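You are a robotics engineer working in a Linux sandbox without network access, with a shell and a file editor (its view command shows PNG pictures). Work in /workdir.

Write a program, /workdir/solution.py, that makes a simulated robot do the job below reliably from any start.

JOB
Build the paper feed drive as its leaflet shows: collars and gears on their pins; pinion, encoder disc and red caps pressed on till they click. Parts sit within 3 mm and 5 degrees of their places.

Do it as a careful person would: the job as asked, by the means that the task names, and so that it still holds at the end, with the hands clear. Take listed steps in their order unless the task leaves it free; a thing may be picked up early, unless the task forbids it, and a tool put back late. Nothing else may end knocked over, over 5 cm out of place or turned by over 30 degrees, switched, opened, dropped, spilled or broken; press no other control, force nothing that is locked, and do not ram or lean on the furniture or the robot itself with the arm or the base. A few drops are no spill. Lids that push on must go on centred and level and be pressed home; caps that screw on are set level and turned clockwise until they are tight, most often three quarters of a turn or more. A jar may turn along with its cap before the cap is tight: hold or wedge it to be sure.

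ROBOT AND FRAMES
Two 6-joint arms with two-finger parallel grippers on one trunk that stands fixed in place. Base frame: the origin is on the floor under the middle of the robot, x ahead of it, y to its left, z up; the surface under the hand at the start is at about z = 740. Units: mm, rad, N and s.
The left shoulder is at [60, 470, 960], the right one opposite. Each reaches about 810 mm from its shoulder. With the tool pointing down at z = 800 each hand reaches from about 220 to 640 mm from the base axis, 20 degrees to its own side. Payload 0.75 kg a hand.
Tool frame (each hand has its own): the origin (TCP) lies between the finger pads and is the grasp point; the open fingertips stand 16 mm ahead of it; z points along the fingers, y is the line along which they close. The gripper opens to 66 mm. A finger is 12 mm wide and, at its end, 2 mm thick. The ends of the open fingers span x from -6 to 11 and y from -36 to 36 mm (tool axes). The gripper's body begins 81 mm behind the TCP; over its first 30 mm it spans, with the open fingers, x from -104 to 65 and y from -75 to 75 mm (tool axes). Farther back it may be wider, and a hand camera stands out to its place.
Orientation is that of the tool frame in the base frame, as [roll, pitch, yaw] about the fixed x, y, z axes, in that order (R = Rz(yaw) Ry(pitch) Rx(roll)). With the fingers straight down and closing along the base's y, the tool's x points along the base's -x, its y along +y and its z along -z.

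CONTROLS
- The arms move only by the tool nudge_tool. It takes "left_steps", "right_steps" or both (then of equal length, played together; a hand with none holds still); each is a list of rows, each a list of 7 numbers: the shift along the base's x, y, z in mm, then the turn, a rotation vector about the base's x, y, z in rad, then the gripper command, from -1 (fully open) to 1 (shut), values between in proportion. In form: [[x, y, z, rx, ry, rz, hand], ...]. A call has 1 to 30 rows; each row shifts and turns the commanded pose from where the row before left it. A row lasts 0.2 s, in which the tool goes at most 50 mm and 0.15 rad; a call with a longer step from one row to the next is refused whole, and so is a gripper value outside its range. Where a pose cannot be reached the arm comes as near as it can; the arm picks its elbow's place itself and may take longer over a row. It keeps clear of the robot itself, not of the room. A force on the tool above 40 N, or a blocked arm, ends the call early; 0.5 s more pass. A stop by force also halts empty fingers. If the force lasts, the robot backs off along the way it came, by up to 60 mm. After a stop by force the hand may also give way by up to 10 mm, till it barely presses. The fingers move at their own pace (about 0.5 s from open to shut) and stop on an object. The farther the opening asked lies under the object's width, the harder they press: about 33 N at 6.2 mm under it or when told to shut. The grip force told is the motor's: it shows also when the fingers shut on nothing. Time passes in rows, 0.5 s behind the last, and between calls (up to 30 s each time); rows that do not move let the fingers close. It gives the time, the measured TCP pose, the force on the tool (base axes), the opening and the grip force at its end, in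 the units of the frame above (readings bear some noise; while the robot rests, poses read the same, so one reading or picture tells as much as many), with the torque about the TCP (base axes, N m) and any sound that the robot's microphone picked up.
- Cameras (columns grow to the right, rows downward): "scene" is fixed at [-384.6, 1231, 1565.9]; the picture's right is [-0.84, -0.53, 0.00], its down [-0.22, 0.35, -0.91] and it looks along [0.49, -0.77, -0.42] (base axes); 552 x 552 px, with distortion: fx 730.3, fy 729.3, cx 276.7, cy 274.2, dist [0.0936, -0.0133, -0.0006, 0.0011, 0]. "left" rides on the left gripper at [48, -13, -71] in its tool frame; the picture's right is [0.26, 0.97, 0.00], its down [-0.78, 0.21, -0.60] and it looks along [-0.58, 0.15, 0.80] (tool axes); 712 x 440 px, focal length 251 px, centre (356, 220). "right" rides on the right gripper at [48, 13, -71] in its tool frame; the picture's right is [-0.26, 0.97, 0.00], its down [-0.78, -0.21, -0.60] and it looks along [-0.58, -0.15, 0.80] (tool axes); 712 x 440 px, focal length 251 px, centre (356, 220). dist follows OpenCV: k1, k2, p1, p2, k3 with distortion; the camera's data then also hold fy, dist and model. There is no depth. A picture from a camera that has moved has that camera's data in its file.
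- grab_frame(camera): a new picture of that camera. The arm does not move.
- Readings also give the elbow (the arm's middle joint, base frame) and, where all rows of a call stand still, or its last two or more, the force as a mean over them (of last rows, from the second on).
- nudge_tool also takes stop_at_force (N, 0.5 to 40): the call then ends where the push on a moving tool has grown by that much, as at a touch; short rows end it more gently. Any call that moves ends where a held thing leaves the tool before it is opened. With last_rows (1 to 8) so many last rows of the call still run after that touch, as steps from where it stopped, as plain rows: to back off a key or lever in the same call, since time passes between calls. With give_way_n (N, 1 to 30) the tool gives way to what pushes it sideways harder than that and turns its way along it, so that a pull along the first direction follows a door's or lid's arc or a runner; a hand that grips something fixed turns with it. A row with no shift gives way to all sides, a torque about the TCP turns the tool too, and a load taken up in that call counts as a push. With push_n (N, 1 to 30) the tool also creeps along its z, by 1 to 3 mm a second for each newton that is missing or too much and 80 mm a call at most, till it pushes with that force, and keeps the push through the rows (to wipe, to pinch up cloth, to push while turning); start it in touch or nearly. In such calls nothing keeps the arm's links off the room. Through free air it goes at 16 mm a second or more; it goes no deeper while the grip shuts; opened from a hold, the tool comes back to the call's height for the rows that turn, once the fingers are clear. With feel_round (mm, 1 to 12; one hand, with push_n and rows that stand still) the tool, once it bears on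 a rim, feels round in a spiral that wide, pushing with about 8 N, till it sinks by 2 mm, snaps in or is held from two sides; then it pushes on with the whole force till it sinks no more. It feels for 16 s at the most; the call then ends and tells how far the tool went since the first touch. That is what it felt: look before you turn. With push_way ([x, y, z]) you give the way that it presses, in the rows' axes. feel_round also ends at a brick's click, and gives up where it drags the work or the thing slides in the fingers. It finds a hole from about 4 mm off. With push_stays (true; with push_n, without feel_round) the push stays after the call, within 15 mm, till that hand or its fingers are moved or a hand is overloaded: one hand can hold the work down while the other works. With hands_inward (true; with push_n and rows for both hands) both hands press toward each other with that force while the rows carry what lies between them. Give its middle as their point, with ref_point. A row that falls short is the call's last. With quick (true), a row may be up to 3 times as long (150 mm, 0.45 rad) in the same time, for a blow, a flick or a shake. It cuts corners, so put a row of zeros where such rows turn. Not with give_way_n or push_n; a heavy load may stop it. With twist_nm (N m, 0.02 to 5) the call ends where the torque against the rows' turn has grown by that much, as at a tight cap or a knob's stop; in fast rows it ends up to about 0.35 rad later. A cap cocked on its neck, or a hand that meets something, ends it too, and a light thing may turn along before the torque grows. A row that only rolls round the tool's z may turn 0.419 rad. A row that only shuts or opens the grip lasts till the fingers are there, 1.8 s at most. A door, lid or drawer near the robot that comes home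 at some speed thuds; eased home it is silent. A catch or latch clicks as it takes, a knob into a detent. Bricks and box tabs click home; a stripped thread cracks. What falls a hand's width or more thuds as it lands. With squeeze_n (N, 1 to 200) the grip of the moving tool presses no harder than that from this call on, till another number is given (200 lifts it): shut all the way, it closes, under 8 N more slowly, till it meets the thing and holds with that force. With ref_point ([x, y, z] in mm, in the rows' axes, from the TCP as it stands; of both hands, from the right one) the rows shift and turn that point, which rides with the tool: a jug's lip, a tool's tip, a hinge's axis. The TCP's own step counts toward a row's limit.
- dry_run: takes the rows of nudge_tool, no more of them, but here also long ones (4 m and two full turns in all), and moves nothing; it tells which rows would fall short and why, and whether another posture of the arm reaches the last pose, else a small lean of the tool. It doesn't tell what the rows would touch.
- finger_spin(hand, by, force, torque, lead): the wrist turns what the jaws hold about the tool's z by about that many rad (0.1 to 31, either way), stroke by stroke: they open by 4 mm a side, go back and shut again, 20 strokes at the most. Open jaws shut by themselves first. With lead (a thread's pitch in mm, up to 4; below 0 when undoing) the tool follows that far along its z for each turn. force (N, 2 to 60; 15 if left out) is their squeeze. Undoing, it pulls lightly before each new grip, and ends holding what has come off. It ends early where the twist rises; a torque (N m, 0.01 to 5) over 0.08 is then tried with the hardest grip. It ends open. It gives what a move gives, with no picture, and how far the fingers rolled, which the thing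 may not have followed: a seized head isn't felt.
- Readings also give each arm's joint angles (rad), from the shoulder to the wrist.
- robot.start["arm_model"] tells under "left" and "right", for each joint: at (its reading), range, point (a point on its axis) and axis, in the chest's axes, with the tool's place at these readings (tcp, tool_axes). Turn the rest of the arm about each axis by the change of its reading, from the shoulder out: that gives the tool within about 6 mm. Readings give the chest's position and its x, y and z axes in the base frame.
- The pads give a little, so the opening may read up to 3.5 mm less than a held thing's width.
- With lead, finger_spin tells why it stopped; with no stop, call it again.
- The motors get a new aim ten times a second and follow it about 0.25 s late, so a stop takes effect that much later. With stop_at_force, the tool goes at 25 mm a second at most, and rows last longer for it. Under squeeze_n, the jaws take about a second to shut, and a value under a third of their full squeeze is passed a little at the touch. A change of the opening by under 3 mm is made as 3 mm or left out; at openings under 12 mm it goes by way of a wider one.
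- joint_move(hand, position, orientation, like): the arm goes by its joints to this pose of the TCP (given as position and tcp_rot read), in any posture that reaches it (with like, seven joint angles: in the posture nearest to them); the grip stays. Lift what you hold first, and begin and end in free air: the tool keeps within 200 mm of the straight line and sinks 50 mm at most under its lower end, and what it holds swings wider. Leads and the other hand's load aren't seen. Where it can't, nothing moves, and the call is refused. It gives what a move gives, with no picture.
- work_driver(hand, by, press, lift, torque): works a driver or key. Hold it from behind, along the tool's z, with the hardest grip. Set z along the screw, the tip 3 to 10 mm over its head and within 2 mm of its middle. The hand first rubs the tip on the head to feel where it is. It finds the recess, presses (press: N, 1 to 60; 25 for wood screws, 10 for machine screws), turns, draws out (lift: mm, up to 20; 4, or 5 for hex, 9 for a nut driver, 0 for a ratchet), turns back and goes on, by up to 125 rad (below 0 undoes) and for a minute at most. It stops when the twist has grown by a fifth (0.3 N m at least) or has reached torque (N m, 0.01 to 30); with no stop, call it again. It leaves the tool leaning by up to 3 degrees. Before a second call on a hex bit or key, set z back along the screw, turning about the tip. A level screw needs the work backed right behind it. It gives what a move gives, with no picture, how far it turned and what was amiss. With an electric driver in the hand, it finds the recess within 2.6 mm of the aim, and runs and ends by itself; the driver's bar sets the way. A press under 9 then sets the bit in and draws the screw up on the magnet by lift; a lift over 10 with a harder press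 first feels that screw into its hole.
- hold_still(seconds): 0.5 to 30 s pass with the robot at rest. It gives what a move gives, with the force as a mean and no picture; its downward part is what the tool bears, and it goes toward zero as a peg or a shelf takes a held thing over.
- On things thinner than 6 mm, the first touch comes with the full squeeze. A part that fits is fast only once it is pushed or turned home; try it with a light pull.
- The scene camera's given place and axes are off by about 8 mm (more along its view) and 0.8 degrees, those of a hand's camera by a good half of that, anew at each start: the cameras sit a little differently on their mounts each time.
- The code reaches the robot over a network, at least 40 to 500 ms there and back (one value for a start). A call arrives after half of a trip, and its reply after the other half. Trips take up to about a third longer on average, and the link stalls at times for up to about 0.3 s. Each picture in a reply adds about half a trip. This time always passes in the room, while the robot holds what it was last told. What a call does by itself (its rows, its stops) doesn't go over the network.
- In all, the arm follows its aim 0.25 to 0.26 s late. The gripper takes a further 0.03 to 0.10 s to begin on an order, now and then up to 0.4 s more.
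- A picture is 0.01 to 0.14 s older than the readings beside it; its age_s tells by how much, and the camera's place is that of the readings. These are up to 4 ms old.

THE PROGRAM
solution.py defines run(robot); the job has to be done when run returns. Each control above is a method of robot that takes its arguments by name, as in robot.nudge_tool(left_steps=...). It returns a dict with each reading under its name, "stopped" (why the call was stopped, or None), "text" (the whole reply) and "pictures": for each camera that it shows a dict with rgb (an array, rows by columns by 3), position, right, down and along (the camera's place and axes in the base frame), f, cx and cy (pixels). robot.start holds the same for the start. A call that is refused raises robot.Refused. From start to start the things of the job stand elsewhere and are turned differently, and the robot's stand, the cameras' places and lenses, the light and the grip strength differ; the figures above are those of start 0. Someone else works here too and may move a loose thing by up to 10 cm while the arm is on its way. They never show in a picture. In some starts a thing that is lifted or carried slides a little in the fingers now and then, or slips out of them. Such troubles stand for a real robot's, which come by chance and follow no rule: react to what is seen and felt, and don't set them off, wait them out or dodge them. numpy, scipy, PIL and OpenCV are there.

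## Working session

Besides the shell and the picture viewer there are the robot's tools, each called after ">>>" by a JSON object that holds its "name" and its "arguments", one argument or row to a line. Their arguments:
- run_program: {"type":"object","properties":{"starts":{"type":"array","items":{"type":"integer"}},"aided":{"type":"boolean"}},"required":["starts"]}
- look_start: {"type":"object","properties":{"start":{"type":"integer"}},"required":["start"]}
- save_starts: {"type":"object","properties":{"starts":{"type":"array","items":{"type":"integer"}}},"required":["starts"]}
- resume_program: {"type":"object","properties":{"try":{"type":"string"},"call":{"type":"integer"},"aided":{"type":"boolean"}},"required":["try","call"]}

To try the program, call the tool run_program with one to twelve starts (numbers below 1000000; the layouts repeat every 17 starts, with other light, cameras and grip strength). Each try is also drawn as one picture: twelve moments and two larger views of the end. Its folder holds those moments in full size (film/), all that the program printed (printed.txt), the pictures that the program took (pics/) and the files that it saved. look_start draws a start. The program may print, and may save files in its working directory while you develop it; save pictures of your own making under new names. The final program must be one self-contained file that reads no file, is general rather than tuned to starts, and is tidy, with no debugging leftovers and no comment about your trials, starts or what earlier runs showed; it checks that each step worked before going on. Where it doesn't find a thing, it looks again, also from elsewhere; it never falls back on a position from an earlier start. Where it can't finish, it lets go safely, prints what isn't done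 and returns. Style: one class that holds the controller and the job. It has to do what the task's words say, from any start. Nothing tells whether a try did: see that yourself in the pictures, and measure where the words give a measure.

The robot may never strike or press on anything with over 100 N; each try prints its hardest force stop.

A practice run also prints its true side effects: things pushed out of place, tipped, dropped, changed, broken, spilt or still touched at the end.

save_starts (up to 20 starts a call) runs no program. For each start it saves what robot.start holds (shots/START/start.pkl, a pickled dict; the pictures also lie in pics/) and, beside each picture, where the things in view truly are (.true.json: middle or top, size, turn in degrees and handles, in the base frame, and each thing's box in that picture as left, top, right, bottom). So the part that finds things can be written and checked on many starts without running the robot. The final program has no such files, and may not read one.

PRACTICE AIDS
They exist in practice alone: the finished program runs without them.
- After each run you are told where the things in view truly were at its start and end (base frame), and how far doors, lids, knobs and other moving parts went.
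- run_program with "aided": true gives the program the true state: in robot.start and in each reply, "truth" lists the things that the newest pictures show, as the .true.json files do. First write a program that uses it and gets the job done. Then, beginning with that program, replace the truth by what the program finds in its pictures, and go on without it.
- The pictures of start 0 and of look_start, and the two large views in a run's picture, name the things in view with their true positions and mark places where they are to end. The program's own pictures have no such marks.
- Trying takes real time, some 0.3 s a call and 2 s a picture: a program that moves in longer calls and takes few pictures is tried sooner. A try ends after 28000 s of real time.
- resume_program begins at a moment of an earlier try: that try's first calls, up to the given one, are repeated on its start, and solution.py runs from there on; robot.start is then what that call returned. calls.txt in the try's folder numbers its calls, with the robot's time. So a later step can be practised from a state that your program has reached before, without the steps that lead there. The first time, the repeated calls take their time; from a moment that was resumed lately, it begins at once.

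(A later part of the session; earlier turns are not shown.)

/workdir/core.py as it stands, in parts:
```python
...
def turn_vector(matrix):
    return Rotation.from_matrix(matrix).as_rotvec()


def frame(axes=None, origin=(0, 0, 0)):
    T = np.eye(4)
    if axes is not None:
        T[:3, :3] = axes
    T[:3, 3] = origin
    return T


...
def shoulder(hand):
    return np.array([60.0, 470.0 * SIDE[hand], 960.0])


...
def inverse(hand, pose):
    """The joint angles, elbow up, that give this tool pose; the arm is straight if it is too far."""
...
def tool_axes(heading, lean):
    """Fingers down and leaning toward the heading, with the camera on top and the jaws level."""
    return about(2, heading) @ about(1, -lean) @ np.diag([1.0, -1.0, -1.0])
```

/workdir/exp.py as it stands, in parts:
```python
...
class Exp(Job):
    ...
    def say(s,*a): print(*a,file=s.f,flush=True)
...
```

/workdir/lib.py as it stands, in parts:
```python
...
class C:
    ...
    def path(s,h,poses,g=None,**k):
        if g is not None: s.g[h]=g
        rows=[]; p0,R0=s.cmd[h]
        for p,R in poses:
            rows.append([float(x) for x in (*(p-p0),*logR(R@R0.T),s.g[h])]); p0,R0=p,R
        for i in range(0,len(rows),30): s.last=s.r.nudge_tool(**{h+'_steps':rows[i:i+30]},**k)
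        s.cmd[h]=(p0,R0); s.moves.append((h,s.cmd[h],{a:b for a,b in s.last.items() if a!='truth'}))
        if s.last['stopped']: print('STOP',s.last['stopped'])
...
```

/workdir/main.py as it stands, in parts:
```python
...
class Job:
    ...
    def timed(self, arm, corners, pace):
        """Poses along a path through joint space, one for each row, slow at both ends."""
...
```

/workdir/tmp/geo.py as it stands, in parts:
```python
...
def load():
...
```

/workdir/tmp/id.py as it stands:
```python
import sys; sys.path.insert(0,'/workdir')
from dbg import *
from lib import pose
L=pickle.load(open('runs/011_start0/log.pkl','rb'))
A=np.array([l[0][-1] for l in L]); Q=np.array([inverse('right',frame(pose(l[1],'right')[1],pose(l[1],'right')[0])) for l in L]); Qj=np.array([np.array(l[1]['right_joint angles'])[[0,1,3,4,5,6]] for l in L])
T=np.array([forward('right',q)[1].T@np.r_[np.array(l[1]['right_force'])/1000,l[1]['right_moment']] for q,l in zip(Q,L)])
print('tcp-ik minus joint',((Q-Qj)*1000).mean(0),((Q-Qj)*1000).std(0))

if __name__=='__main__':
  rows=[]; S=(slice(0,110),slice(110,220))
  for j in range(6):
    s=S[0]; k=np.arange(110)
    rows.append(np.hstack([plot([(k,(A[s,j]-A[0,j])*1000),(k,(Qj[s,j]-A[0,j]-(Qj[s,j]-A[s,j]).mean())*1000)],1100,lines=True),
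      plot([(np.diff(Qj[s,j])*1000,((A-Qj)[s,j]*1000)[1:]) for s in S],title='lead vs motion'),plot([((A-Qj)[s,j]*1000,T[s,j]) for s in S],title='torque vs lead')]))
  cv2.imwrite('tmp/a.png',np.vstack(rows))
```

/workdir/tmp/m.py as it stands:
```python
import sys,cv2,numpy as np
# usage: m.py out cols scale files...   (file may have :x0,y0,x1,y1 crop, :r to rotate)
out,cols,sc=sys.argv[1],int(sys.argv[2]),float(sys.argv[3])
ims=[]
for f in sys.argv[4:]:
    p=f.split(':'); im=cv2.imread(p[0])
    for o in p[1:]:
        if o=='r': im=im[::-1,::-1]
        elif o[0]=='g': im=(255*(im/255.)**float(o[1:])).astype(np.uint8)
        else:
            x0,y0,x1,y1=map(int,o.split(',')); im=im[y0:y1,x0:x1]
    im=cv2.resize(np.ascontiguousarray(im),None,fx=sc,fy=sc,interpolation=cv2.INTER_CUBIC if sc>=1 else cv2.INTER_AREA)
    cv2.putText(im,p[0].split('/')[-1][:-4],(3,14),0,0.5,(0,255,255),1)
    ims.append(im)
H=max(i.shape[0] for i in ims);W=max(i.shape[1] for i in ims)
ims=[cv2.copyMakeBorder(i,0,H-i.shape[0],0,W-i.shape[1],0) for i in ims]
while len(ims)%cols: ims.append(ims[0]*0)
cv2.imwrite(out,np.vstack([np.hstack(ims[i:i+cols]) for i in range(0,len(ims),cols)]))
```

View /workdir/start0/pics/000_scene.png

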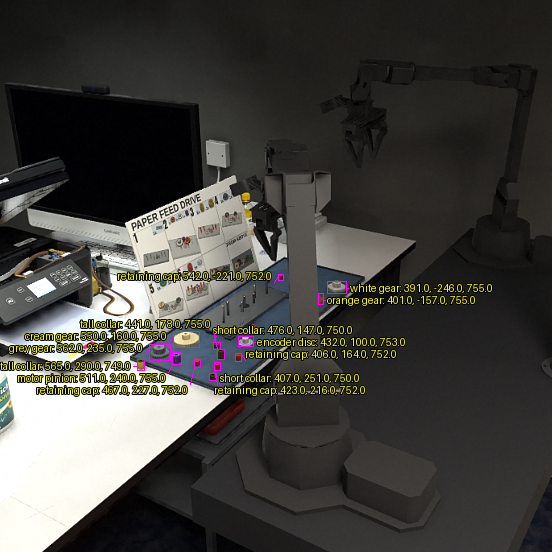

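View /workdir/start0/pics/000_left.png

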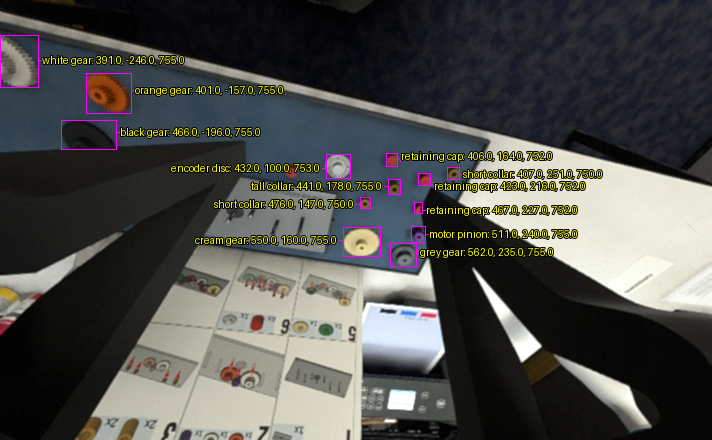

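```bash
cd /workdir && cat runs/013_start0/out.txt | cut -c1-220 | head -150
```

```text
 look 374 0.78 [ 1.28 -0.84 -6.02] [-0.91 -0.7  -1.41]
above tip [-125.28 -134.24   53.43] open 30.0 F [ 0.6  1.2 -1.6] load None
 look 35 0.74 [ 3.39 -0.05 -0.51] [-0.25 -0.34 -0.26]
orange gear [ 400.49 -156.09  745.96] 0.6248119335888446
 drew 1
near tip [-123.4  -134.95   26.21] open 30.0 F [ 1.2  0.8 -1.7] load None
 look 27 0.54 [-0.11  0.06  0.05] [0.02 0.01 0.06]
orange gear [ 400.71 -156.26  745.9 ] 0.550020303060815
 drew 2
down tip [-125.2  -133.08    7.81] open 30.0 F [-1.  -1.2 -2.2] load None
want [-122.66 -135.6     8.46]
down tip [-125.2  -133.08    7.81] open 30.0 F [-1.  -1.2 -2.2] load None
shut tip [-124.31 -133.92    8.39] open 14.3 F [0.6 0.5 0.1] load (array([-124.29, -136.26,   -0.1 ]), array([0., 0.]))
   | None | ['time: 27.0', "right joints allow a turn about the tool's z of: [4.887, -1.222]"]
 look 19 0.5 [ 0.18 -0.07 -0.06] [-0.02 -0.02 -0.02]
 held 0.51 [ 0.31  2.23 -0.04] [ 0.    0.01 -0.  ] top in tool [ 9.02 -0.1   4.41]
 drew 3
lifted tip [-120.88 -133.37   95.61] open 14.3 F [4.2 4.2 0.7] load (array([-121.25, -133.47,   87.07]), array([-1.16, -0.35]))
motor
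   hover [-0.28 -6.24  0.55] [0.29 1.07] [-7.4 -9.1 -0.5]
        look [-1.11  1.34  0.68] held 0.63 [ 0.31 -0.28 -0.31] [-0.33  4.17]
   low   [-0.41  3.2   2.29] [-0.01 -0.22] [ 1.2  1.7 -1.3]
   low   [-1.02  1.53  0.26] [-0.02 -0.05] [ 8.6  9.9 -3.2]
   low   [-1.02  0.48  0.66] [0.16 0.08] [ 1.2 -0.7 -3.5]
   low   [-0.27  1.36  2.2 ] [-0.06 -0.13] [ 0.3 -1.6 -2.1]
        look [-0.11  0.3  -0.27] held 0.53 [ 0.61  0.04 -0.07] [0.3  0.02]
   down  [ 1.39  1.92 -0.  ] [-0.22 -0.52] [-7.4 -8.3  0.8]
   low   [0.29 1.37 3.75] [-0.02 -0.38] [ 4.1  3.5 -2.9]
   low   [-0.19 -0.75  3.16] [0.09 0.17] [-2.3 -3.5 -0.9]
        look [ 0.01 -0.08 -0.16] held 0.53 [ 0.24 -0.19 -0.15] [-0.27  6.76]
   down  [ 1.11  0.58 -0.84] [-0.26  0.13] [-4.5 -4.3  3.4]
   low   [ 0.24 -0.5   3.23] [-0.02  0.13] [-5.2 -4.7 -1.7]
        look [ 0.19 -0.05  0.18] held 0.54 [ 0.49  0.11 -0.25] [0.23 3.25]
   down  [-0.45 -0.83 -7.05] [0.26 0.46] [-6.4 -6.7 -2.7]
grey
   hover [-0.57 -1.69  8.14] [0.42 0.1 ] [-5.8 -5.8 -2.7]
        look [0.19 0.11 0.13] held 0.54 [ 0.26 -0.26 -0.12] [-0.36  6.84]
   low   [-0.84  3.07  3.43] [-0.14 -0.18] [-2.5 -2.9 -3.1]
   low   [-0.53  2.02  3.38] [ 0.08 -0.09] [-0.4 -0.1 -2.1]
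   low   [1.53 1.23 3.88] [-0.34 -0.15] [ 4.9  4.1 -2.1]
   low   [ 0.52 -0.24  2.45] [-0.28 -0.13] [ 0.2  0.9 -3.1]
        look [-0.02  0.06  0.17] held 0.55 [ 0.48 -0.07  0.09] [0.2  3.07]
   down  [ 1.42  2.31 -0.71] [-0.47 -0.45] [-0.7 -0.6 -0.8]
   low   [ 1.33 -0.04  4.52] [-0.25  0.02] [ 1.9 -0.6 -0.2]
   low   [-0.04  0.39  3.47] [-0.05 -0.01] [ 4.3  3.9 -1.5]
        look [-0.23 -0.01 -0.11] held 0.51 [ 0.51 -0.05  0.  ] [0.01 3.32]
   down  [-0.2  -0.01 -7.08] [0.06 0.15] [ 6.6  6.1 -3.1]
white
   hover [-2.3  -1.36  5.66] [0.34 0.55] [-4.6 -5.6 -2.7]
        look [0.35 0.16 0.1 ] held 0.44 [ 0.3  -0.19 -0.02] [-0.16  6.22]
   low   [2.74 1.65 4.58] [-0.26 -0.42] [ 9.6 10.6 -3. ]
   low   [1.6  0.42 5.15] [-0.26 -0.38] [ 1.   1.8 -2.9]
   low   [ 1.63 -1.28  4.46] [-0.18  0.07] [-4.5 -6.  -0.8]
   low   [1.8  0.63 3.8 ] [-0.43 -0.46] [ 8.1 10.2 -2.1]
        look [-0.26  0.29 -0.27] held 0.53 [ 0.51  0.1  -0.29] [0.36 3.43]
   down  [ 0.29  1.03 -0.49] [-0.14 -0.35] [ -9.6 -11.3   0.5]
   low   [0.84 0.69 3.1 ] [0.1  0.06] [ 7.8  9.2 -2. ]
   low   [0.55 0.94 4.9 ] [-0.1  -0.16] [-1.  -1.  -2.2]
   low   [-0.09  0.13  1.77] [ 0.03 -0.04] [ 9.1 10.6 -2. ]
        look [ 0.02  0.01 -0.04] held 0.57 [ 0.48  0.09 -0.23] [0.22 3.75]
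   down  [-0.19 -0.54 -5.94] [-0.07  0.  ] [ 0.3  0.  -2.2]
green
   hover [-0.11  0.17  8.58] [ 0.13 -0.16] [ 8.2  8.  -3.5]
        look [ 0.12 -0.17  0.01] held 0.52 [ 0.4   0.11 -0.13] [0.27 4.15]
   low   [-0.86  0.64  5.96] [-0.16 -0.01] [-3.5 -3.9 -1.9]
   low   [-0.68 -0.08  1.74] [0.08 0.13] [ 1.1 -0.9 -2.4]
        look [ 0.19 -0.1   0.2 ] held 0.52 [ 0.42 -0.08 -0.02] [-0.13  4.46]
   down  [-0.48  0.42 -6.05] [0.12 0.17] [ 2.6  1.6 -3.7]
orange
   hover [-2.97 -1.01  8.19] [0.37 0.36] [-2.3 -2.2 -2.2]
        look [0.17 0.51 0.52] held 0.54 [ 0.48  0.09 -0.13] [0.49 3.43]
   low   [ 3.72 -1.17  3.09] [-0.34 -0.26] [ 0.5  0.4 -4.1]
   low   [2.1 0.6 8.6] [-0.35 -0.54] [-6.7 -7.   0.3]
   low   [1.34 0.34 3.99] [ 0.08 -0.19] [-8.4 -8.8 -0.2]
   low   [1.79 0.82 4.93] [-0.03 -0.24] [-3.9 -3.8  0. ]
        look [-0.29 -0.47 -0.28] held 0.51 [ 0.47  0.13 -0.14] [0.38 3.04]
   down  [ 1.88  2.61 -0.46] [-0.64 -0.33] [-0.5 -1.   3.1]
   low   [-0.98  0.65  1.09] [ 0.11 -0.01] [-2.3 -1.7 -3.1]
   low   [0.34 0.06 2.  ] [ 0.01 -0.05] [ 3.4  4.2 -1.5]
        look [0.17 0.14 0.1 ] held 0.57 [0.41 0.08 0.12] [0.29 3.53]
   down  [ 1.06  0.46 -1.29] [-0.49 -0.28] [1.8 1.8 1.8]
   low   [ 0.67 -0.45  3.24] [-0.43  0.14] [ 0.4  0.1 -1.1]
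        look [-0.11 -0.19  0.05] held 0.54 [0.38 0.09 0.11] [0.26 3.5 ]
   down  [ 1.77  2.49 -0.42] [-0.74 -0.51] [3.5 3.3 0.1]
   low   [-0.86 -0.33  0.95] [0.   0.25] [-2.6 -2.7 -2.4]
        look [-0.1   0.04 -0.  ] held 0.5 [ 0.48 -0.13  0.05] [0.02 4.36]
   down  [ 0.12 -0.14 -6.35] [-0.06  0.15] [ 2.3  2.  -1.6]
        look [0.05 0.11 0.02] held 0.49 [ 0.43 -0.2  -0.18] [-0.24  5.45]
   deep [  0.19   0.1  -12.42] [-0.13  0.01] [-4.1 -4.8 -1.7]
open tip [-10.59 -33.2   33.97] open 21.0 F [-1.6  0.3 -1.1] load (array([-11.11, -33.36,  25.44]), array([-0.11,  0.01]))
   | None | ['time: 127.2', "right joints allow a turn about the tool's z of: [5.585, -0.524]"]
 look 388 0.69 [ 0.33  0.02 -0.2 ] [ 0.01  0.01 -0.05]
 drew 4
 look 477 0.68 [ 0.84  4.06 -6.28] [ 1.36  0.01 -0.77]
above tip [-15.53 260.04  55.13] open 30.0 F [ 1.9 -1.6 -0.4] load None
 look 205 0.58 [ 4.2   1.27 -0.91] [ 0.45 -0.27  0.31]
motor pinion [511.15 240.75 745.96] 0.83849881952514
 drew 5
near tip [-11.53 260.61  27.36] open 30.0 F [ 2.2 -1.9 -0.1] load None
 look 89 0.66 [-0.31  0.05  0.15] [-0.02  0.01 -0.05]
motor pinion [511.43 240.53 745.93] 0.6945858958504865
 drew 6
down tip [-14.38 260.44   7.32] open 30.0 F [ 2.  -2.4 -2. ] load None
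want [-11.88 260.32   8.05]
down tip [-14.61 260.9    6.02] open 30.0 F [-3.6  3.6 -0.4] load None
shut tip [-13.23 260.8    7.08] open 14.0 F [-0.3  1.2  0.5] load (array([-13.57, 260.53,  -0.07]), array([ 0., -0.]))
   | None | ['time: 154.6', "left joints allow a turn about the tool's z of: [1.222, -4.887]"]
 look 18 0.74 [ 0.09 -0.05 -0.01] [-0.   -0.01  0.03]
 held 0.77 [0.98 0.41 0.01] [-0. -0. -0.] top in tool [11.19 -0.1   4.04]
 drew 7
lifted tip [ -8.45 263.61  93.48] open 14.0 F [ 2.9 -1.5 -0.6] load (array([ -7.64, 263.69,  86.36]), array([-1.05, -0.47]))
motor
   hover [1.36 3.87 3.29] [-0.45 -1.06] [-6.9 10.4 -0.6]
        look [ 2.14 -1.36  1.49] held 0.6 [ 0.25  0.09 -0.  ] [-0.09 -1.72]
   low   [ 6.82  5.24 -0.57] [-0.16  0.23] [ 1.8 -2.  -3.3]
   low   [-0.77 -0.55  1.39] [-0.08 -0.29] [-0.9 -0.5 -2.3]
        look [0.25 0.03 0.12] held 0.63 [0.14 0.01 0.1 ] [-0.13  0.04]
   down  [-0.13  0.62 -5.9 ] [ 0.01 -0.05] [-3.   4.7 -0.7]
   pre   [-0.13  0.62 -5.9 ] [ 0.01 -0.05] [-3.   4.7 -0.7]
F=2 tip [-1.76 -8.76 32.82] open 14.0 F [ 1.3 -0.9  6.3] load (array([-1.13, -8.94, 25.68]), array([ 0.05, -0.35]))
   | None | ['time: 169.6', "left joints allow a turn about the tool's z of: [0.524, -5.585]"]
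   dq [ 1.11  5.91  8.06 -6.05 -8.07  4.11] [-1.11 31.07  9.97 10.91 18.5  -4.11] tau [-0.    1.34  0.77  0.08  0.18 -0.  ]
   pre   [ -1.2    1.11 -12.02] [ 0.05 -0.35] [ 1.3 -0.9  6.3]
F=2 tip [-1.62 -8.65 27.82] open 14.0 F [0.5 0.3 6.3] load (array([-0.98, -8.8 , 20.69]), array([-0.04, -0.53]))
   | None | ['time: 171.2', "left joints allow a turn about the tool's z of: [0.524, -5.585]"]
   dq [ 1.45  5.17  5.63 -7.79 -3.78  1.69] [-1.45 31.81 12.37 12.63 14.17 -1.69] tau [-0.    1.34  0.76  0.08  0.18 -0.  ]
   pre   [ -1.05   1.25 -17.01] [-0.04 -0.53] [0.5 0.3 6.3]
F=5 tip [-1.48 -9.02 25.16] open 14.0 F [ 13.7 -16.9  17.8] load (array([-0.81, -9.19, 18.02]), array([-0.27, -0.47]))
   | None | ['time: 173.3', "left joints allow a turn about the tool's z of: [0.524, -5.585]"]
   dq [ 1.28 -0.55 10.65 -7.82 -7.89 -4.51] [-1.28 66.33 23.66 19.87 29.71  4.51] tau [-0.    3.36  1.91  0.2   0.44  0.  ]
   pre   [ -0.88   0.86 -19.68] [-0.27 -0.47] [ 13.7 -16.9  17.8]
F=5 tip [-1.49 -9.03 25.05] open 14.0 F [  7.9 -10.7  21. ] load (array([-0.81, -9.2 , 17.92]), array([-0.27, -0.47]))
   | None | ['time: 174.6', "left joints allow a turn about the tool's z of: [0.524, -5.585]"]
   dq [ 1.11 -5.25 11.13 -5.74 -4.22 -7.9 ] [-1.11 71.03 23.15 17.76 26.01  7.9 ] tau [-0.    3.36  1.9   0.2   0.44 -0.  ]
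   pre   [ -0.88   0.85 -19.78] [-0.27 -0.47] [  7.9 -10.7  21. ]
F=10 tip [-1.58 -9.04 25.26] open 14.0 F [-7.6  9.9  1.3] load (array([-0.88, -9.2 , 18.13]), array([-0.41, -0.61]))
   | stopped in row 7 (left hand): the force on the tool passed its limit at 41 N (the readings are from after the stop); the commanded pose is now the measured one | ['time: 176.6', "left joints allow a turn about the t
   dq [  1.62  -6.32  12.58  -8.02  -4.74 -10.79] [ -1.62 120.09  48.88  28.3   44.94  10.79] tau [-0.    6.72  3.81  0.39  0.88 -0.  ]
   pre   [ -0.95   0.85 -19.57] [-0.41 -0.61] [-7.6  9.9  1.3]
F=15 tip [-1.45 -9.48 25.15] open 14.0 F [-7.3  9.9  0.5] load (array([-0.69, -9.65, 18.02]), array([-0.92, -0.47]))
   | stopped in row 11 (left hand): the force on the tool passed its limit at 41 N (the readings are from after the stop); the commanded pose is now the measured one | ['time: 179.5', "left joints allow a turn about the 
   dq [  2.93  -9.45  23.8  -18.74 -19.72  -4.23] [ -2.93 171.23  64.86  47.21  78.34   4.23] tau [-0.   10.08  5.71  0.59  1.33  0.  ]
   pre   [ -0.76   0.4  -19.68] [-0.92 -0.47] [-7.3  9.9  0.5]
F=20 tip [-1.23 -9.53 25.24] open 14.0 F [-8.8 10.7  0.4] load (array([-0.4 , -9.71, 18.12]), array([-1.5 , -0.44]))
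   | stopped in row 11 (left hand): the force on the tool passed its limit at 40 N (the readings are from after the stop); the commanded pose is now the measured one | ['time: 182.4', "left joints allow a turn about the 
   dq [  3.73 -14.48  37.09 -29.91 -34.81  -1.75] [ -3.73 224.26  78.77  66.55 111.84   1.75] tau [-0.   13.44  7.61  0.79  1.77  0.  ]
   pre   [ -0.47   0.34 -19.58] [-1.5  -0.44] [-8.8 10.7  0.4]
F=25 tip [-1.29 -9.43 25.16] open 14.0 F [-8.7 10.5  1.9] load (array([-0.43, -9.58, 18.05]), array([-1.76, -0.68]))
   | stopped in row 10 (left hand): the force on the tool passed its limit at 40 N (the readings are from after the stop); the commanded pose is now the measured one | ['time: 185.0', "left joints allow a turn about the 
   dq [  4.72 -15.04  39.69 -36.05 -36.75  -3.32] [ -4.72 272.81 103.37  80.87 132.2    3.32] tau [-0.   16.8   9.52  0.98  2.21  0.  ]
```

```bash
cd /workdir && cat tmp/lay.py; ls runs/013_start0 runs/013_start0/pics | head -80; head -c 1500 runs/013_start0/calls.txt; cat tmp/id2.py
```

```text
import sys; sys.path.insert(0,'/workdir'); sys.path.insert(0,'/workdir/tmp')
from dbg import *
from plate import shape,vis
import json
g,K=pickle.load(open('tmp/plate.pkl','rb'))
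ims=[]
org={0:(0,0),1:(0,50),2:(50,50),3:(50,100),4:(50,0),5:(-50,0),6:(-50,50),7:(-100,100),8:(0,50),9:(50,100),10:(-50,50),11:(50,0),12:(50,100),13:(-100,50),14:(50,100),15:(-100,50),16:(-100,150)}
for st in range(17):
    d=pickle.load(open(f'shots/{st}/start.pkl','rb')); P=dict(d['pictures']['scene'])
    Km=np.array([[P['f'],0,P['cx']-.5],[0,P['fy'],P['cy']-.5],[0,0,1]]); K2=Km.copy(); K2[1,1]=P['f']
    P['rgb']=cv2.undistort(P['rgb'],Km,P['dist'],None,K2); v=make_view(P)
    o=np.array([525+org[st][0],-20+org[st][1],756.]); pose=inv(given(P))@frame(None,o)
    f=align(v,lambda e:shape(g,e)[vis(g,e)],pose,np.zeros(3),[10,10,10,.015,.015,.015],search=35)
    print(st,o,round(f.support,2),step_of(inv(pose)@f.pose,np.zeros(3))*[1,1,1,57,57,57])
    c=pixels(v,carry(f.pose,[0,0,10])).astype(int); im=canvas(v,2); dots(im,pixels(v,carry(f.pose,np.vstack([g[10:].reshape(7,3),g[10:].reshape(7,3)*[1,1,0]]))),(0,255,255),2,1.5)
    dots(im,pixels(v,carry(f.pose,[[x,y,-7] for x in g[4:6] for y in g[6:8]]+[[x*54,y*124.4,0] for x in (-1,1) for y in (-1,1)])),(0,0,255),2,2)
    im=cv2.copyMakeBorder(im,300,300,300,300,0); ims.append(im[2*c[1]+300-120:2*c[1]+300+120,2*c[0]+300-190:2*c[0]+300+190])
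grid(ims[1:],4,'tmp/a.png')
runs/013_start0:
calls.txt
d01.png
d02.png
d03.png
d04.png
d05.png
d06.png
d07.png
d08.png
d09.png
d10.png
d11.png
d12.png
d13.png
d14.png
d15.png
d16.png
film
film.png
out.txt
pics
printed.txt
solution.py

runs/013_start0/pics:
000_left.json
000_left.png
000_right.json
000_right.png
000_scene.json
000_scene.png
007_right.json
007_right.png
009_right.json
009_right.png
013_right.json
013_right.png
017_right.json
017_right.png
021_right.json
021_right.png
028_right.json
028_right.png
033_right.json
033_right.png
037_right.json
037_right.png
040_right.json
040_right.png
047_right.json
047_right.png
052_right.json
052_right.png
055_right.json
055_right.png
062_right.json
062_right.png
068_right.json
068_right.png
071_right.json
071_right.png
076_right.json
076_right.png
079_right.json
079_right.png
086_right.json
086_right.png
091_right.json
091_right.png
095_right.json
095_right.png
098_right.json
098_right.png
100_right.json
100_right.png
104_right.json
104_right.png
108_left.json
108_left.png
1 6.7 s nudge_tool
2 7.7 s nudge_tool
3 14.4 s nudge_tool
4 15.9 s nudge_tool
5 16.2 s grab_frame
6 19.3 s nudge_tool
7 19.5 s grab_frame
8 21.8 s nudge_tool
9 23.5 s nudge_tool
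10 23.7 s grab_frame
11 25.9 s nudge_tool
12 27.0 s nudge_tool
13 27.3 s grab_frame
14 30.0 s nudge_tool
15 33.5 s nudge_tool
16 33.7 s grab_frame
17 35.6 s nudge_tool
18 37.2 s nudge_tool
19 38.7 s nudge_tool
20 40.2 s nudge_tool
21 42.2 s nudge_tool
22 42.4 s grab_frame
23 44.1 s nudge_tool
24 45.6 s nudge_tool
25 47.5 s nudge_tool
26 47.8 s grab_frame
27 49.6 s nudge_tool
28 51.6 s nudge_tool
29 51.8 s grab_frame
30 54.7 s nudge_tool
31 54.9 s grab_frame
32 56.9 s nudge_tool
33 58.4 s nudge_tool
34 59.9 s nudge_tool
35 61.6 s nudge_tool
36 63.5 s nudge_tool
37 63.7 s grab_frame
38 65.7 s nudge_tool
39 67.3 s nudge_tool
40 69.2 s nudge_tool
41 69.4 s grab_frame
42 72.5 s nudge_tool
43 72.8 s grab_frame
44 74.7 s nudge_tool
45 76.4 s nudge_tool
46 78.0 s nudge_tool
47 79.5 s nudge_tool
48 81.4 s nudge_tool
49 81.6 s grab_frame
50 83.3 s nudge_tool
51 84.9 s nudge_tool
52 86.4 s nudge_tool
53 88.3 s nudge_tool
54 88.6 s grab_frame
55 91.7 s nudge_tool
56 91.9 s grab_frame
57 93.9 s nudge_tool
58 95.6 s nudge_tool
59 97.5 s nudge_tool
60 97.8 s grab_frame
61 100.9 s nudge_tool
62 101.1 s grab_frame
63 103.1 s nudge_tool
64 104.8 s nudge_tool
65 106.5 s nudge_tool
66 108.1 s nudge_tool
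67 110.0 s nudge_tool
68 110.2 s grab_frame
69 112.1 s nudge_tool
70 113.7 s nudge_tool
71 115.6 s nudge_tool
72 115.8 import sys; sys.path.insert(0,'/workdir/tmp')
from id import *
from scipy.optimize import least_squares
N=len(L); half=np.arange(N)>=110
def sim(j,p,one=True):
    out=np.zeros(N)
    for k in range(N):
        if k in(0,110): out[k]=Q[k,j]; continue
        d,b=(p[0],p[1]) if k<110 else (p[2],p[3]); q=Q[k-1,j]; a=A[k,j]-d
        dt=L[k][1]['time']-L[k-1][1]['time']
        q=np.clip(q,a-b,a+b); q+=(a-q)*(1-np.exp(-abs(p[4])*dt)); out[k]=q
    return out
R=[]
for j in range(6):
    m=[(A-Q)[s,j].mean() for s in (~half,half)]
    f=least_squares(lambda p:(sim(j,p)-Q[:,j])*1000,[m[0],.003,m[1],.003,.05],x_scale=[.01,.01,.01,.01,.1]); R.append(-f.fun)
    print(j,f.x[:4]*1000,f.x[4],'rms',f.fun.std(),'null rms',f.fun[9::10].std(),'lag1',np.corrcoef(f.fun[1:],f.fun[:-1])[0,1])
R=np.array(R).T; print(np.corrcoef(R.T))
X=np.array([forward('right',q)[1]@r/1000 for q,r in zip(Q,R)]); u=np.array([.7,.7,0]); print('tcp noise radial,tang,z',(X[:,:3]@u).std(),(X[:,:3]@[-.7,.7,0]).std(),X[:,2].std(),X[:,3:].std(0)*1000)
for n in (1,2,3,4,5,6): k=np.array([len(l[0])==n for l in L]); print(n,k.sum(),R[k].std(0))
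rest=np.array([sum(np.allclose(a,l[0][-1]) for a in l[0])-1 for l in L])
for n in (0,1,2): print('rest',n,R[rest==n].std(0))
dA=np.r_[np.zeros((1,6)),np.diff(A,axis=0)]*1000; dA[110]=0
for j in range(6): 
    z=(dA[:,j]==0)&(np.abs(dA).sum(1)>0); print(j,'unchanged aim: motion',(np.diff(Q[:,j])*1000)[z[1:]].std(), 'regress',np.linalg.lstsq(dA,R[:,j],rcond=None)[0])
E=np.array([Rotation.from_matrix(forward('right',a)[0][:3,:3]).as_euler('xyz') for a in A]); Pp=np.array([forward('right',a)[0][:3,3] for a in A])
for name,V,qs in (('euler',E,np.linspace(.003,.03,3000)),('joint',A,np.linspace(.003,.03,3000)),('pos',Pp,np.linspace(.8,6,3000))):
  for i in range(V.shape[1]):
    Z=np.exp(2j*np.pi*V[:,i][None]/qs[:,None]); c=np.abs(Z@(R/R.std(0)))/N; a,b=np.unravel_index(c.argmax(),c.shape); print(name,i,round(qs[a],4),b,round(c.max(),2))
```

```bash
cd /workdir
python3 - <<'E'
import pickle,numpy as np,json
np.set_printoptions(precision=0,suppress=True,linewidth=170)
for s in range(17):
    d=pickle.load(open(f'shots/{s}/start.pkl','rb'))
    print(s,np.array(d['left_position']),np.array(d['right_position']),np.round(d['left_tcp_rot'],2).tolist(),np.round(d['right_tcp_rot'],2).tolist(),np.array(d['pictures']['scene']['position']))
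E
python3 tmp/m.py tmp/a.png 4 0.85 $(for i in 1 2 3 4 5 6 7 8; do echo shots/$i/pics/000_scene.png:g0.7; done)
```

```text
0 [342.  88. 990.] [ 351. -295. 1081.] [3.13, -0.01, 3.14] [-3.14, -0.01, -3.14] [-385. 1231. 1566.]
1 [ 336.  110. 1010.] [ 265. -116. 1068.] [3.13, -0.01, 3.14] [-3.13, -0.01, -3.14] [  19.  817. 1076.]
2 [ 338.   99. 1020.] [ 380. -232. 1041.] [3.13, -0.01, 3.14] [-3.13, -0.01, -3.14] [  96.  758. 1090.]
3 [ 361.  209. 1026.] [ 319. -152. 1052.] [3.13, -0.01, 3.14] [-3.13, -0.01, -3.14] [ 159.  841. 1164.]
4 [ 345.  694. 1039.] [ 324. -140. 1042.] [-3.13, -0.02, -3.14] [-3.13, -0.01, -3.14] [  40. -650. 1293.]
5 [ 327.  132. 1049.] [ 396. -200.  981.] [3.13, -0.01, 3.14] [-3.13, -0.01, -3.14] [ 148.  747. 1233.]
6 [ 334.  113. 1044.] [ 274.  -90. 1053.] [3.13, -0.01, 3.14] [-3.13, -0.01, -3.14] [ -46.  733. 1272.]
7 [ 361.  209. 1021.] [ 337. -102. 1026.] [3.13, -0.01, 3.14] [-3.13, -0.01, -3.14] [ -26.  825. 1232.]
8 [337. 104. 986.] [ 360. -212. 1036.] [3.13, -0.01, 3.14] [-3.13, -0.01, -3.14] [ 129.  799. 1102.]
9 [324. 141. 990.] [ 269. -105. 1073.] [3.13, -0.01, 3.14] [-3.13, -0.01, -3.14] [ 143.  810. 1201.]
10 [ 315.  161. 1057.] [ 325. -135.  999.] [3.13, -0.01, 3.14] [-3.13, -0.01, -3.14] [ 117.  761. 1177.]
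11 [324. 140. 989.] [ 359. -213. 1020.] [3.13, -0.01, 3.14] [-3.13, -0.01, -3.14] [ -12.  697. 1269.]
12 [377. 179. 997.] [ 331. -122. 1002.] [3.13, -0.01, 3.14] [-3.13, -0.01, -3.14] [  89.  798. 1249.]
13 [ 340.  243. 1083.] [ 333. -116.  995.] [3.13, -0.01, 3.14] [-3.13, -0.01, -3.14] [  -5.  771. 1211.]
14 [ 312.  166. 1054.] [ 333. -116. 1034.] [3.13, -0.01, 3.14] [-3.13, -0.01, -3.14] [ 123.  880. 1056.]
15 [ 360.  213. 1028.] [ 339.  -97. 1020.] [3.13, -0.01, 3.14] [-3.13, -0.01, -3.14] [-160.  494. 1444.]
16 [ 350.  228. 1025.] [ 341.  -88. 1001.] [3.13, -0.01, 3.14] [-3.13, -0.01, -3.14] [ -32.  894. 1154.]
```

View /workdir/tmp/a.png

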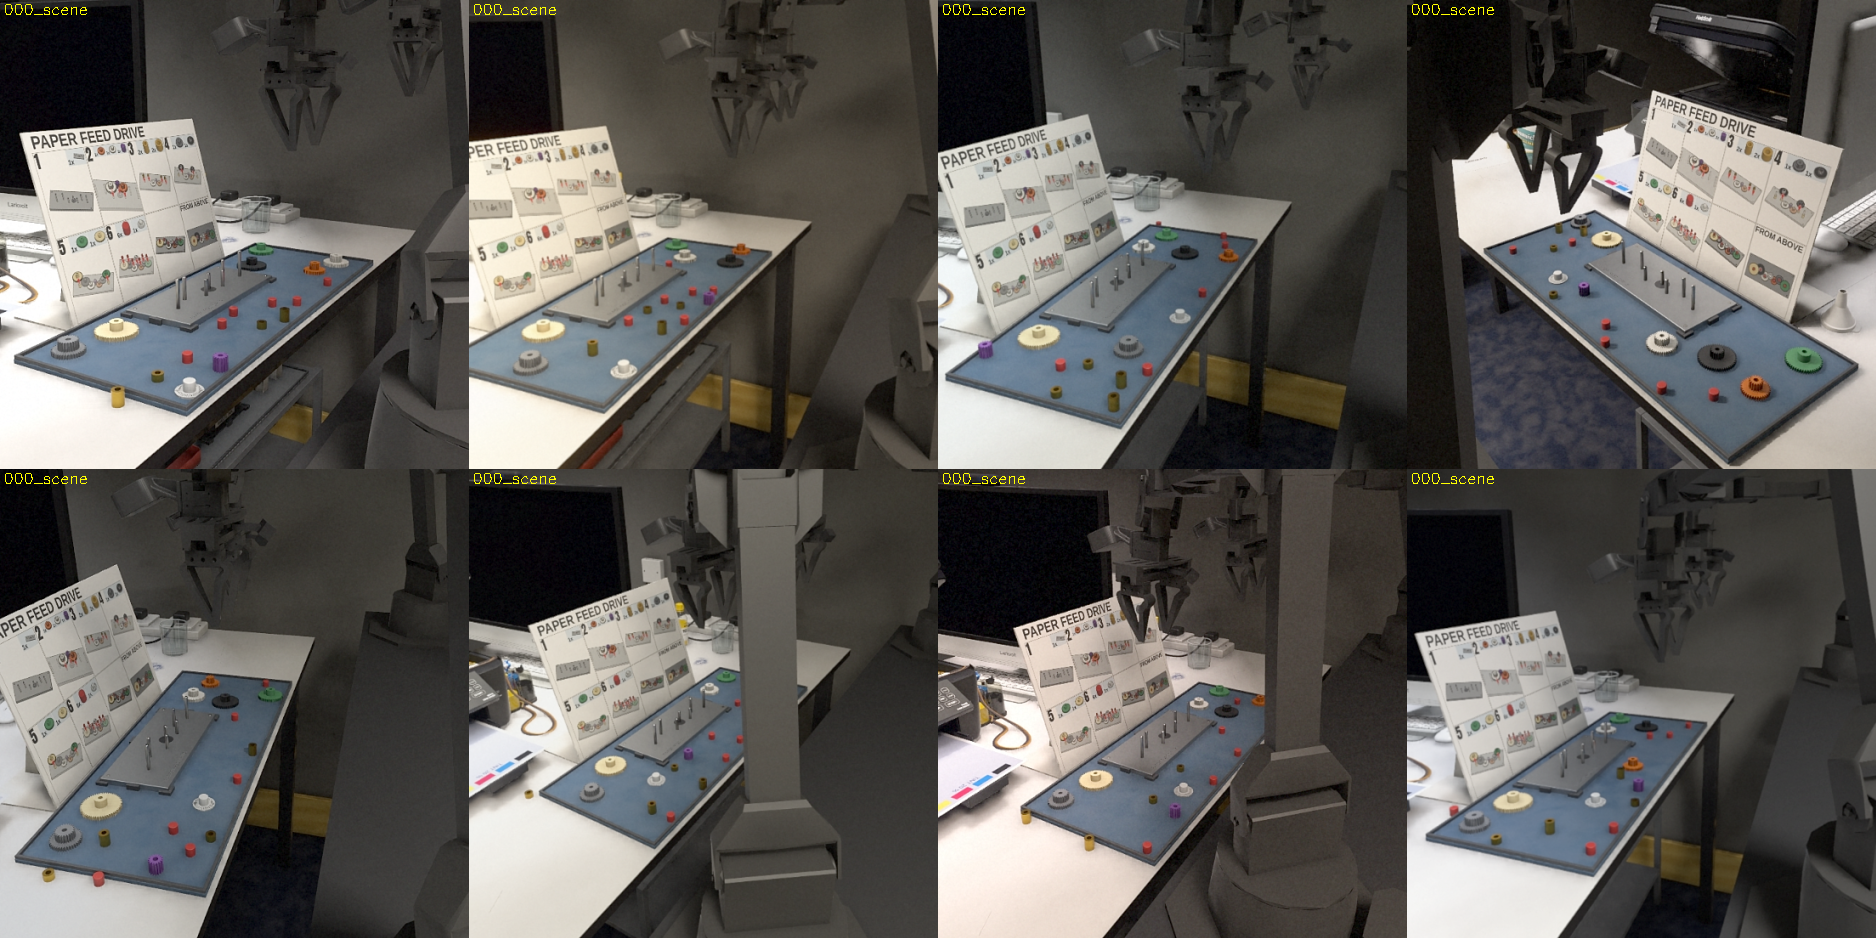

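```bash
cd /workdir && cat > solution.py <<'E'
import sys; sys.path.insert(0,'/workdir')
from exp import *
import pickle,time
def run(robot):
    t0=time.time()
    s=Exp(robot,[525,-20,746]); L,R=s.arms['left'],s.arms['right']; log=[]
    rng=np.random.default_rng(int(robot.start['left_position'][1]))
    def both(qs,still=1):
        aims={a.hand:s.timed(a,[inverse(a.hand,a.aim)]+q,38) for a,q in zip((L,R),qs)}
        n=max(map(len,aims.values()))+still; rows={}
        for a in (L,R):
            A=aims[a.hand]; A=[a.aim]*(n-still-len(A))+A+[A[-1]]*still; rows[a.hand]=[]
            for aim in A:
                rows[a.hand].append([float(v) for v in (*(aim[:3,3]-a.aim[:3,3]),*turn_vector(aim[:3,:3]@a.aim[:3,:3].T),-1)]); a.aim=aim
            aims[a.hand]=[inverse(a.hand,x) for x in A]
        for i in range(0,n,30): r=robot.nudge_tool(left_steps=rows['left'][i:i+30],right_steps=rows['right'][i:i+30])
        note(r,aims)
    def note(r,aims):
        for a in (L,R):
            s.note(a,r); log.append((a.hand,r['time'],aims[a.hand],inverse(a.hand,a.read),a.force,r['stopped']))
        if r['stopped'] or 'short' in r['text']: s.say(r['text'])
    both([[inverse(a.hand,frame(a.aim[:3,:3],[350,400*SIDE[a.hand],1000])),inverse(a.hand,frame(tool_axes(0.2*SIDE[a.hand],0.4),[400,400*SIDE[a.hand],930]))] for a in (L,R)])
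    for k in range(36):
        qs=[]
        for a in (L,R):
            while True:
                p=np.array([rng.uniform(300,570),SIDE[a.hand]*rng.uniform(130,420),rng.uniform(850,920)]); d=p-shoulder(a.hand)
                T=frame(tool_axes(np.arctan2(d[1],d[0])+SIDE[a.hand]*rng.uniform(.15,1.0),rng.uniform(0.1,.65)),p); q=inverse(a.hand,T)
                w=p-200*T[:3,2]
                if -2.98<q[5]<0 and q[4]>.45 and q[2]>.5 and np.hypot(*(w-shoulder(a.hand))[:2])>280 and abs(w[1])>170 and abs((p-110*T[:3,0]-110*T[:3,2])[1])>110: break
            qs.append([q])
        both(qs)
        if k%3==0: note(robot.hold_still(seconds=2),{a.hand:[inverse(a.hand,a.aim)] for a in (L,R)})
    pickle.dump(log,open('log.pkl','wb')); s.say('wall',t0,time.time())
E
```

```text
(no output)
```

>>> {"name": "run_program", "arguments": {
  "starts": [3,9,12]
}}

```text
start 3: the program ran to its end; ended at 143 s after 50 calls; force stops 0; side effects: none; picture: runs/014_start3/film.png
truly, at the start (base frame, mm): white gear middle [607.0, -105.0, 755.0], turned -90.0 degrees; black gear middle [520.0, -110.0, 755.0], turned -90.0 degrees; short collar middle [504.0, 361.0, 750.0], turned 16.0 degrees; cream gear middle [600.0, 260.0, 755.0], turned -90.0 degrees; tall collar middle [440.0, 315.0, 755.0], turned -161.0 degrees; orange gear middle [435.0, -123.0, 755.0], turned 33.0 degrees; grey gear middle [467.0, 241.0, 755.0], turned 79.0 degrees; short collar middle [499.0, 295.0, 750.0], turned 44.0 degrees; green gear middle [591.0, -185.0, 755.0], turned -63.0 degrees; tall collar middle [428.0, 357.0, 755.0], turned 12.0 degrees; motor pinion middle [641.0, 322.0, 755.0], turned 9.0 degrees; encoder disc middle [435.0, 130.0, 753.0], turned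 3.0 degrees; retaining cap middle [530.0, 312.0, 752.0], turned 65.0 degrees; retaining cap middle [421.0, 279.0, 752.0], turned -179.0 degrees; retaining cap middle [429.0, 44.0, 752.0], turned 41.0 degrees; retaining cap middle [478.0, -227.0, 752.0], turned -156.0 degrees
truly, at the end (base frame, mm): white gear middle [607.0, -105.0, 755.0], turned -90.0 degrees; black gear middle [520.0, -110.0, 755.0], turned -90.0 degrees; short collar middle [504.0, 361.0, 750.0], turned 16.0 degrees; cream gear middle [600.0, 260.0, 755.0], turned -90.0 degrees; tall collar middle [440.0, 315.0, 755.0], turned -161.0 degrees; orange gear middle [435.0, -123.0, 755.0], turned 33.0 degrees; grey gear middle [467.0, 241.0, 755.0], turned 79.0 degrees; short collar middle [499.0, 295.0, 750.0], turned 44.0 degrees; green gear middle [591.0, -185.0, 755.0], turned -63.0 degrees; tall collar middle [428.0, 357.0, 755.0], turned 12.0 degrees; motor pinion middle [641.0, 322.0, 755.0], turned 9.0 degrees; encoder disc middle [435.0, 130.0, 753.0], turned 3.0 degrees; retaining cap middle [530.0, 312.0, 752.0], turned 65.0 degrees; retaining cap middle [421.0, 279.0, 752.0], turned -179.0 degrees; retaining cap middle [429.0, 44.0, 752.0], turned 41.0 degrees; retaining cap middle [478.0, -227.0, 752.0], turned -156.0 degrees

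start 9: the program ran to its end; ended at 131 s after 50 calls; force stops 0; side effects: none; picture: runs/014_start9/film.png
truly, at the start (base frame, mm): white gear middle [607.0, -105.0, 755.0], turned -90.0 degrees; black gear middle [520.0, -110.0, 755.0], turned -90.0 degrees; short collar middle [442.0, 387.0, 744.0], turned -144.0 degrees; cream gear middle [600.0, 260.0, 755.0], turned -90.0 degrees; tall collar middle [469.0, 240.0, 755.0], turned 118.0 degrees; orange gear middle [512.0, -188.0, 755.0], turned 141.0 degrees; grey gear middle [549.0, 342.0, 755.0], turned 33.0 degrees; short collar middle [668.0, 343.0, 744.0], turned -154.0 degrees; green gear middle [607.0, -188.0, 755.0], turned -90.0 degrees; tall collar middle [430.0, 286.0, 755.0], turned 37.0 degrees; motor pinion middle [454.0, 73.0, 755.0], turned 156.0 degrees; encoder disc middle [466.0, 191.0, 753.0], turned -4.0 degrees; retaining cap middle [498.0, 304.0, 752.0], turned -139.0 degrees; retaining cap middle [459.0, -29.0, 752.0], turned 31.0 degrees; retaining cap middle [467.0, -70.0, 752.0], turned 7.0 degrees; retaining cap middle [488.0, -24.0, 752.0], turned 92.0 degrees
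truly, at the end (base frame, mm): white gear middle [607.0, -105.0, 755.0], turned -90.0 degrees; black gear middle [520.0, -110.0, 755.0], turned -90.0 degrees; short collar middle [442.0, 387.0, 744.0], turned -144.0 degrees; cream gear middle [600.0, 260.0, 755.0], turned -90.0 degrees; tall collar middle [469.0, 240.0, 755.0], turned 118.0 degrees; orange gear middle [512.0, -188.0, 755.0], turned 141.0 degrees; grey gear middle [549.0, 342.0, 755.0], turned 33.0 degrees; short collar middle [668.0, 343.0, 744.0], turned -154.0 degrees; green gear middle [607.0, -188.0, 755.0], turned -90.0 degrees; tall collar middle [430.0, 286.0, 755.0], turned 37.0 degrees; motor pinion middle [454.0, 73.0, 755.0], turned 156.0 degrees; encoder disc middle [466.0, 191.0, 753.0], turned -4.0 degrees; retaining cap middle [498.0, 304.0, 752.0], turned -139.0 degrees; retaining cap middle [459.0, -29.0, 752.0], turned 31.0 degrees; retaining cap middle [467.0, -70.0, 752.0], turned 7.0 degrees; retaining cap middle [488.0, -24.0, 752.0], turned 92.0 degrees

start 12: the program ran to its end; ended at 135 s after 50 calls; force stops 0; side effects: none; picture: runs/014_start12/film.png
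truly, at the start (base frame, mm): white gear middle [607.0, -105.0, 755.0], turned -90.0 degrees; black gear middle [514.0, -127.0, 755.0], turned 5.0 degrees; short collar middle [419.0, 315.0, 750.0], turned -97.0 degrees; cream gear middle [600.0, 260.0, 755.0], turned -90.0 degrees; tall collar middle [502.0, 391.0, 749.0], turned 87.0 degrees; orange gear middle [458.0, -17.0, 755.0], turned 23.0 degrees; grey gear middle [612.0, 335.0, 755.0], turned -90.0 degrees; short collar middle [482.0, 361.0, 750.0], turned 37.0 degrees; green gear middle [624.0, -200.0, 755.0], turned -136.0 degrees; tall collar middle [478.0, 313.0, 755.0], turned -64.0 degrees; motor pinion middle [467.0, 119.0, 755.0], turned -33.0 degrees; encoder disc middle [443.0, 236.0, 753.0], turned 129.0 degrees; retaining cap middle [464.0, 32.0, 752.0], turned -148.0 degrees; retaining cap middle [420.0, 98.0, 752.0], turned -46.0 degrees; retaining cap middle [600.0, 395.0, 746.0], turned 63.0 degrees; retaining cap middle [496.0, 34.0, 752.0], turned 175.0 degrees
truly, at the end (base frame, mm): white gear middle [607.0, -105.0, 755.0], turned -90.0 degrees; black gear middle [514.0, -127.0, 755.0], turned 5.0 degrees; short collar middle [419.0, 315.0, 750.0], turned -97.0 degrees; cream gear middle [600.0, 260.0, 755.0], turned -90.0 degrees; tall collar middle [502.0, 391.0, 749.0], turned 87.0 degrees; orange gear middle [458.0, -17.0, 755.0], turned 23.0 degrees; grey gear middle [612.0, 335.0, 755.0], turned -90.0 degrees; short collar middle [482.0, 361.0, 750.0], turned 37.0 degrees; green gear middle [624.0, -200.0, 755.0], turned -136.0 degrees; tall collar middle [478.0, 313.0, 755.0], turned -64.0 degrees; motor pinion middle [467.0, 119.0, 755.0], turned -33.0 degrees; encoder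 disc middle [443.0, 236.0, 753.0], turned 129.0 degrees; retaining cap middle [464.0, 32.0, 752.0], turned -148.0 degrees; retaining cap middle [420.0, 98.0, 752.0], turned -46.0 degrees; retaining cap middle [600.0, 395.0, 746.0], turned 63.0 degrees; retaining cap middle [496.0, 34.0, 752.0], turned 175.0 degrees
```

```bash
cd /workdir; cat runs/01[4-6]*/out.txt | head -40; ls runs
```

```text
wall 1798328300.9738512 1798328392.3015895
wall 1798328301.0369682 1798328394.0581374
wall 1798328301.0006506 1798328389.3189216
002_start1
003_start0
004_start0
005_start1
006_start1
007_start1
008_start0
009_start0
010_start0
011_start0
012_start0
013_start0
014_start12
014_start3
014_start9
```

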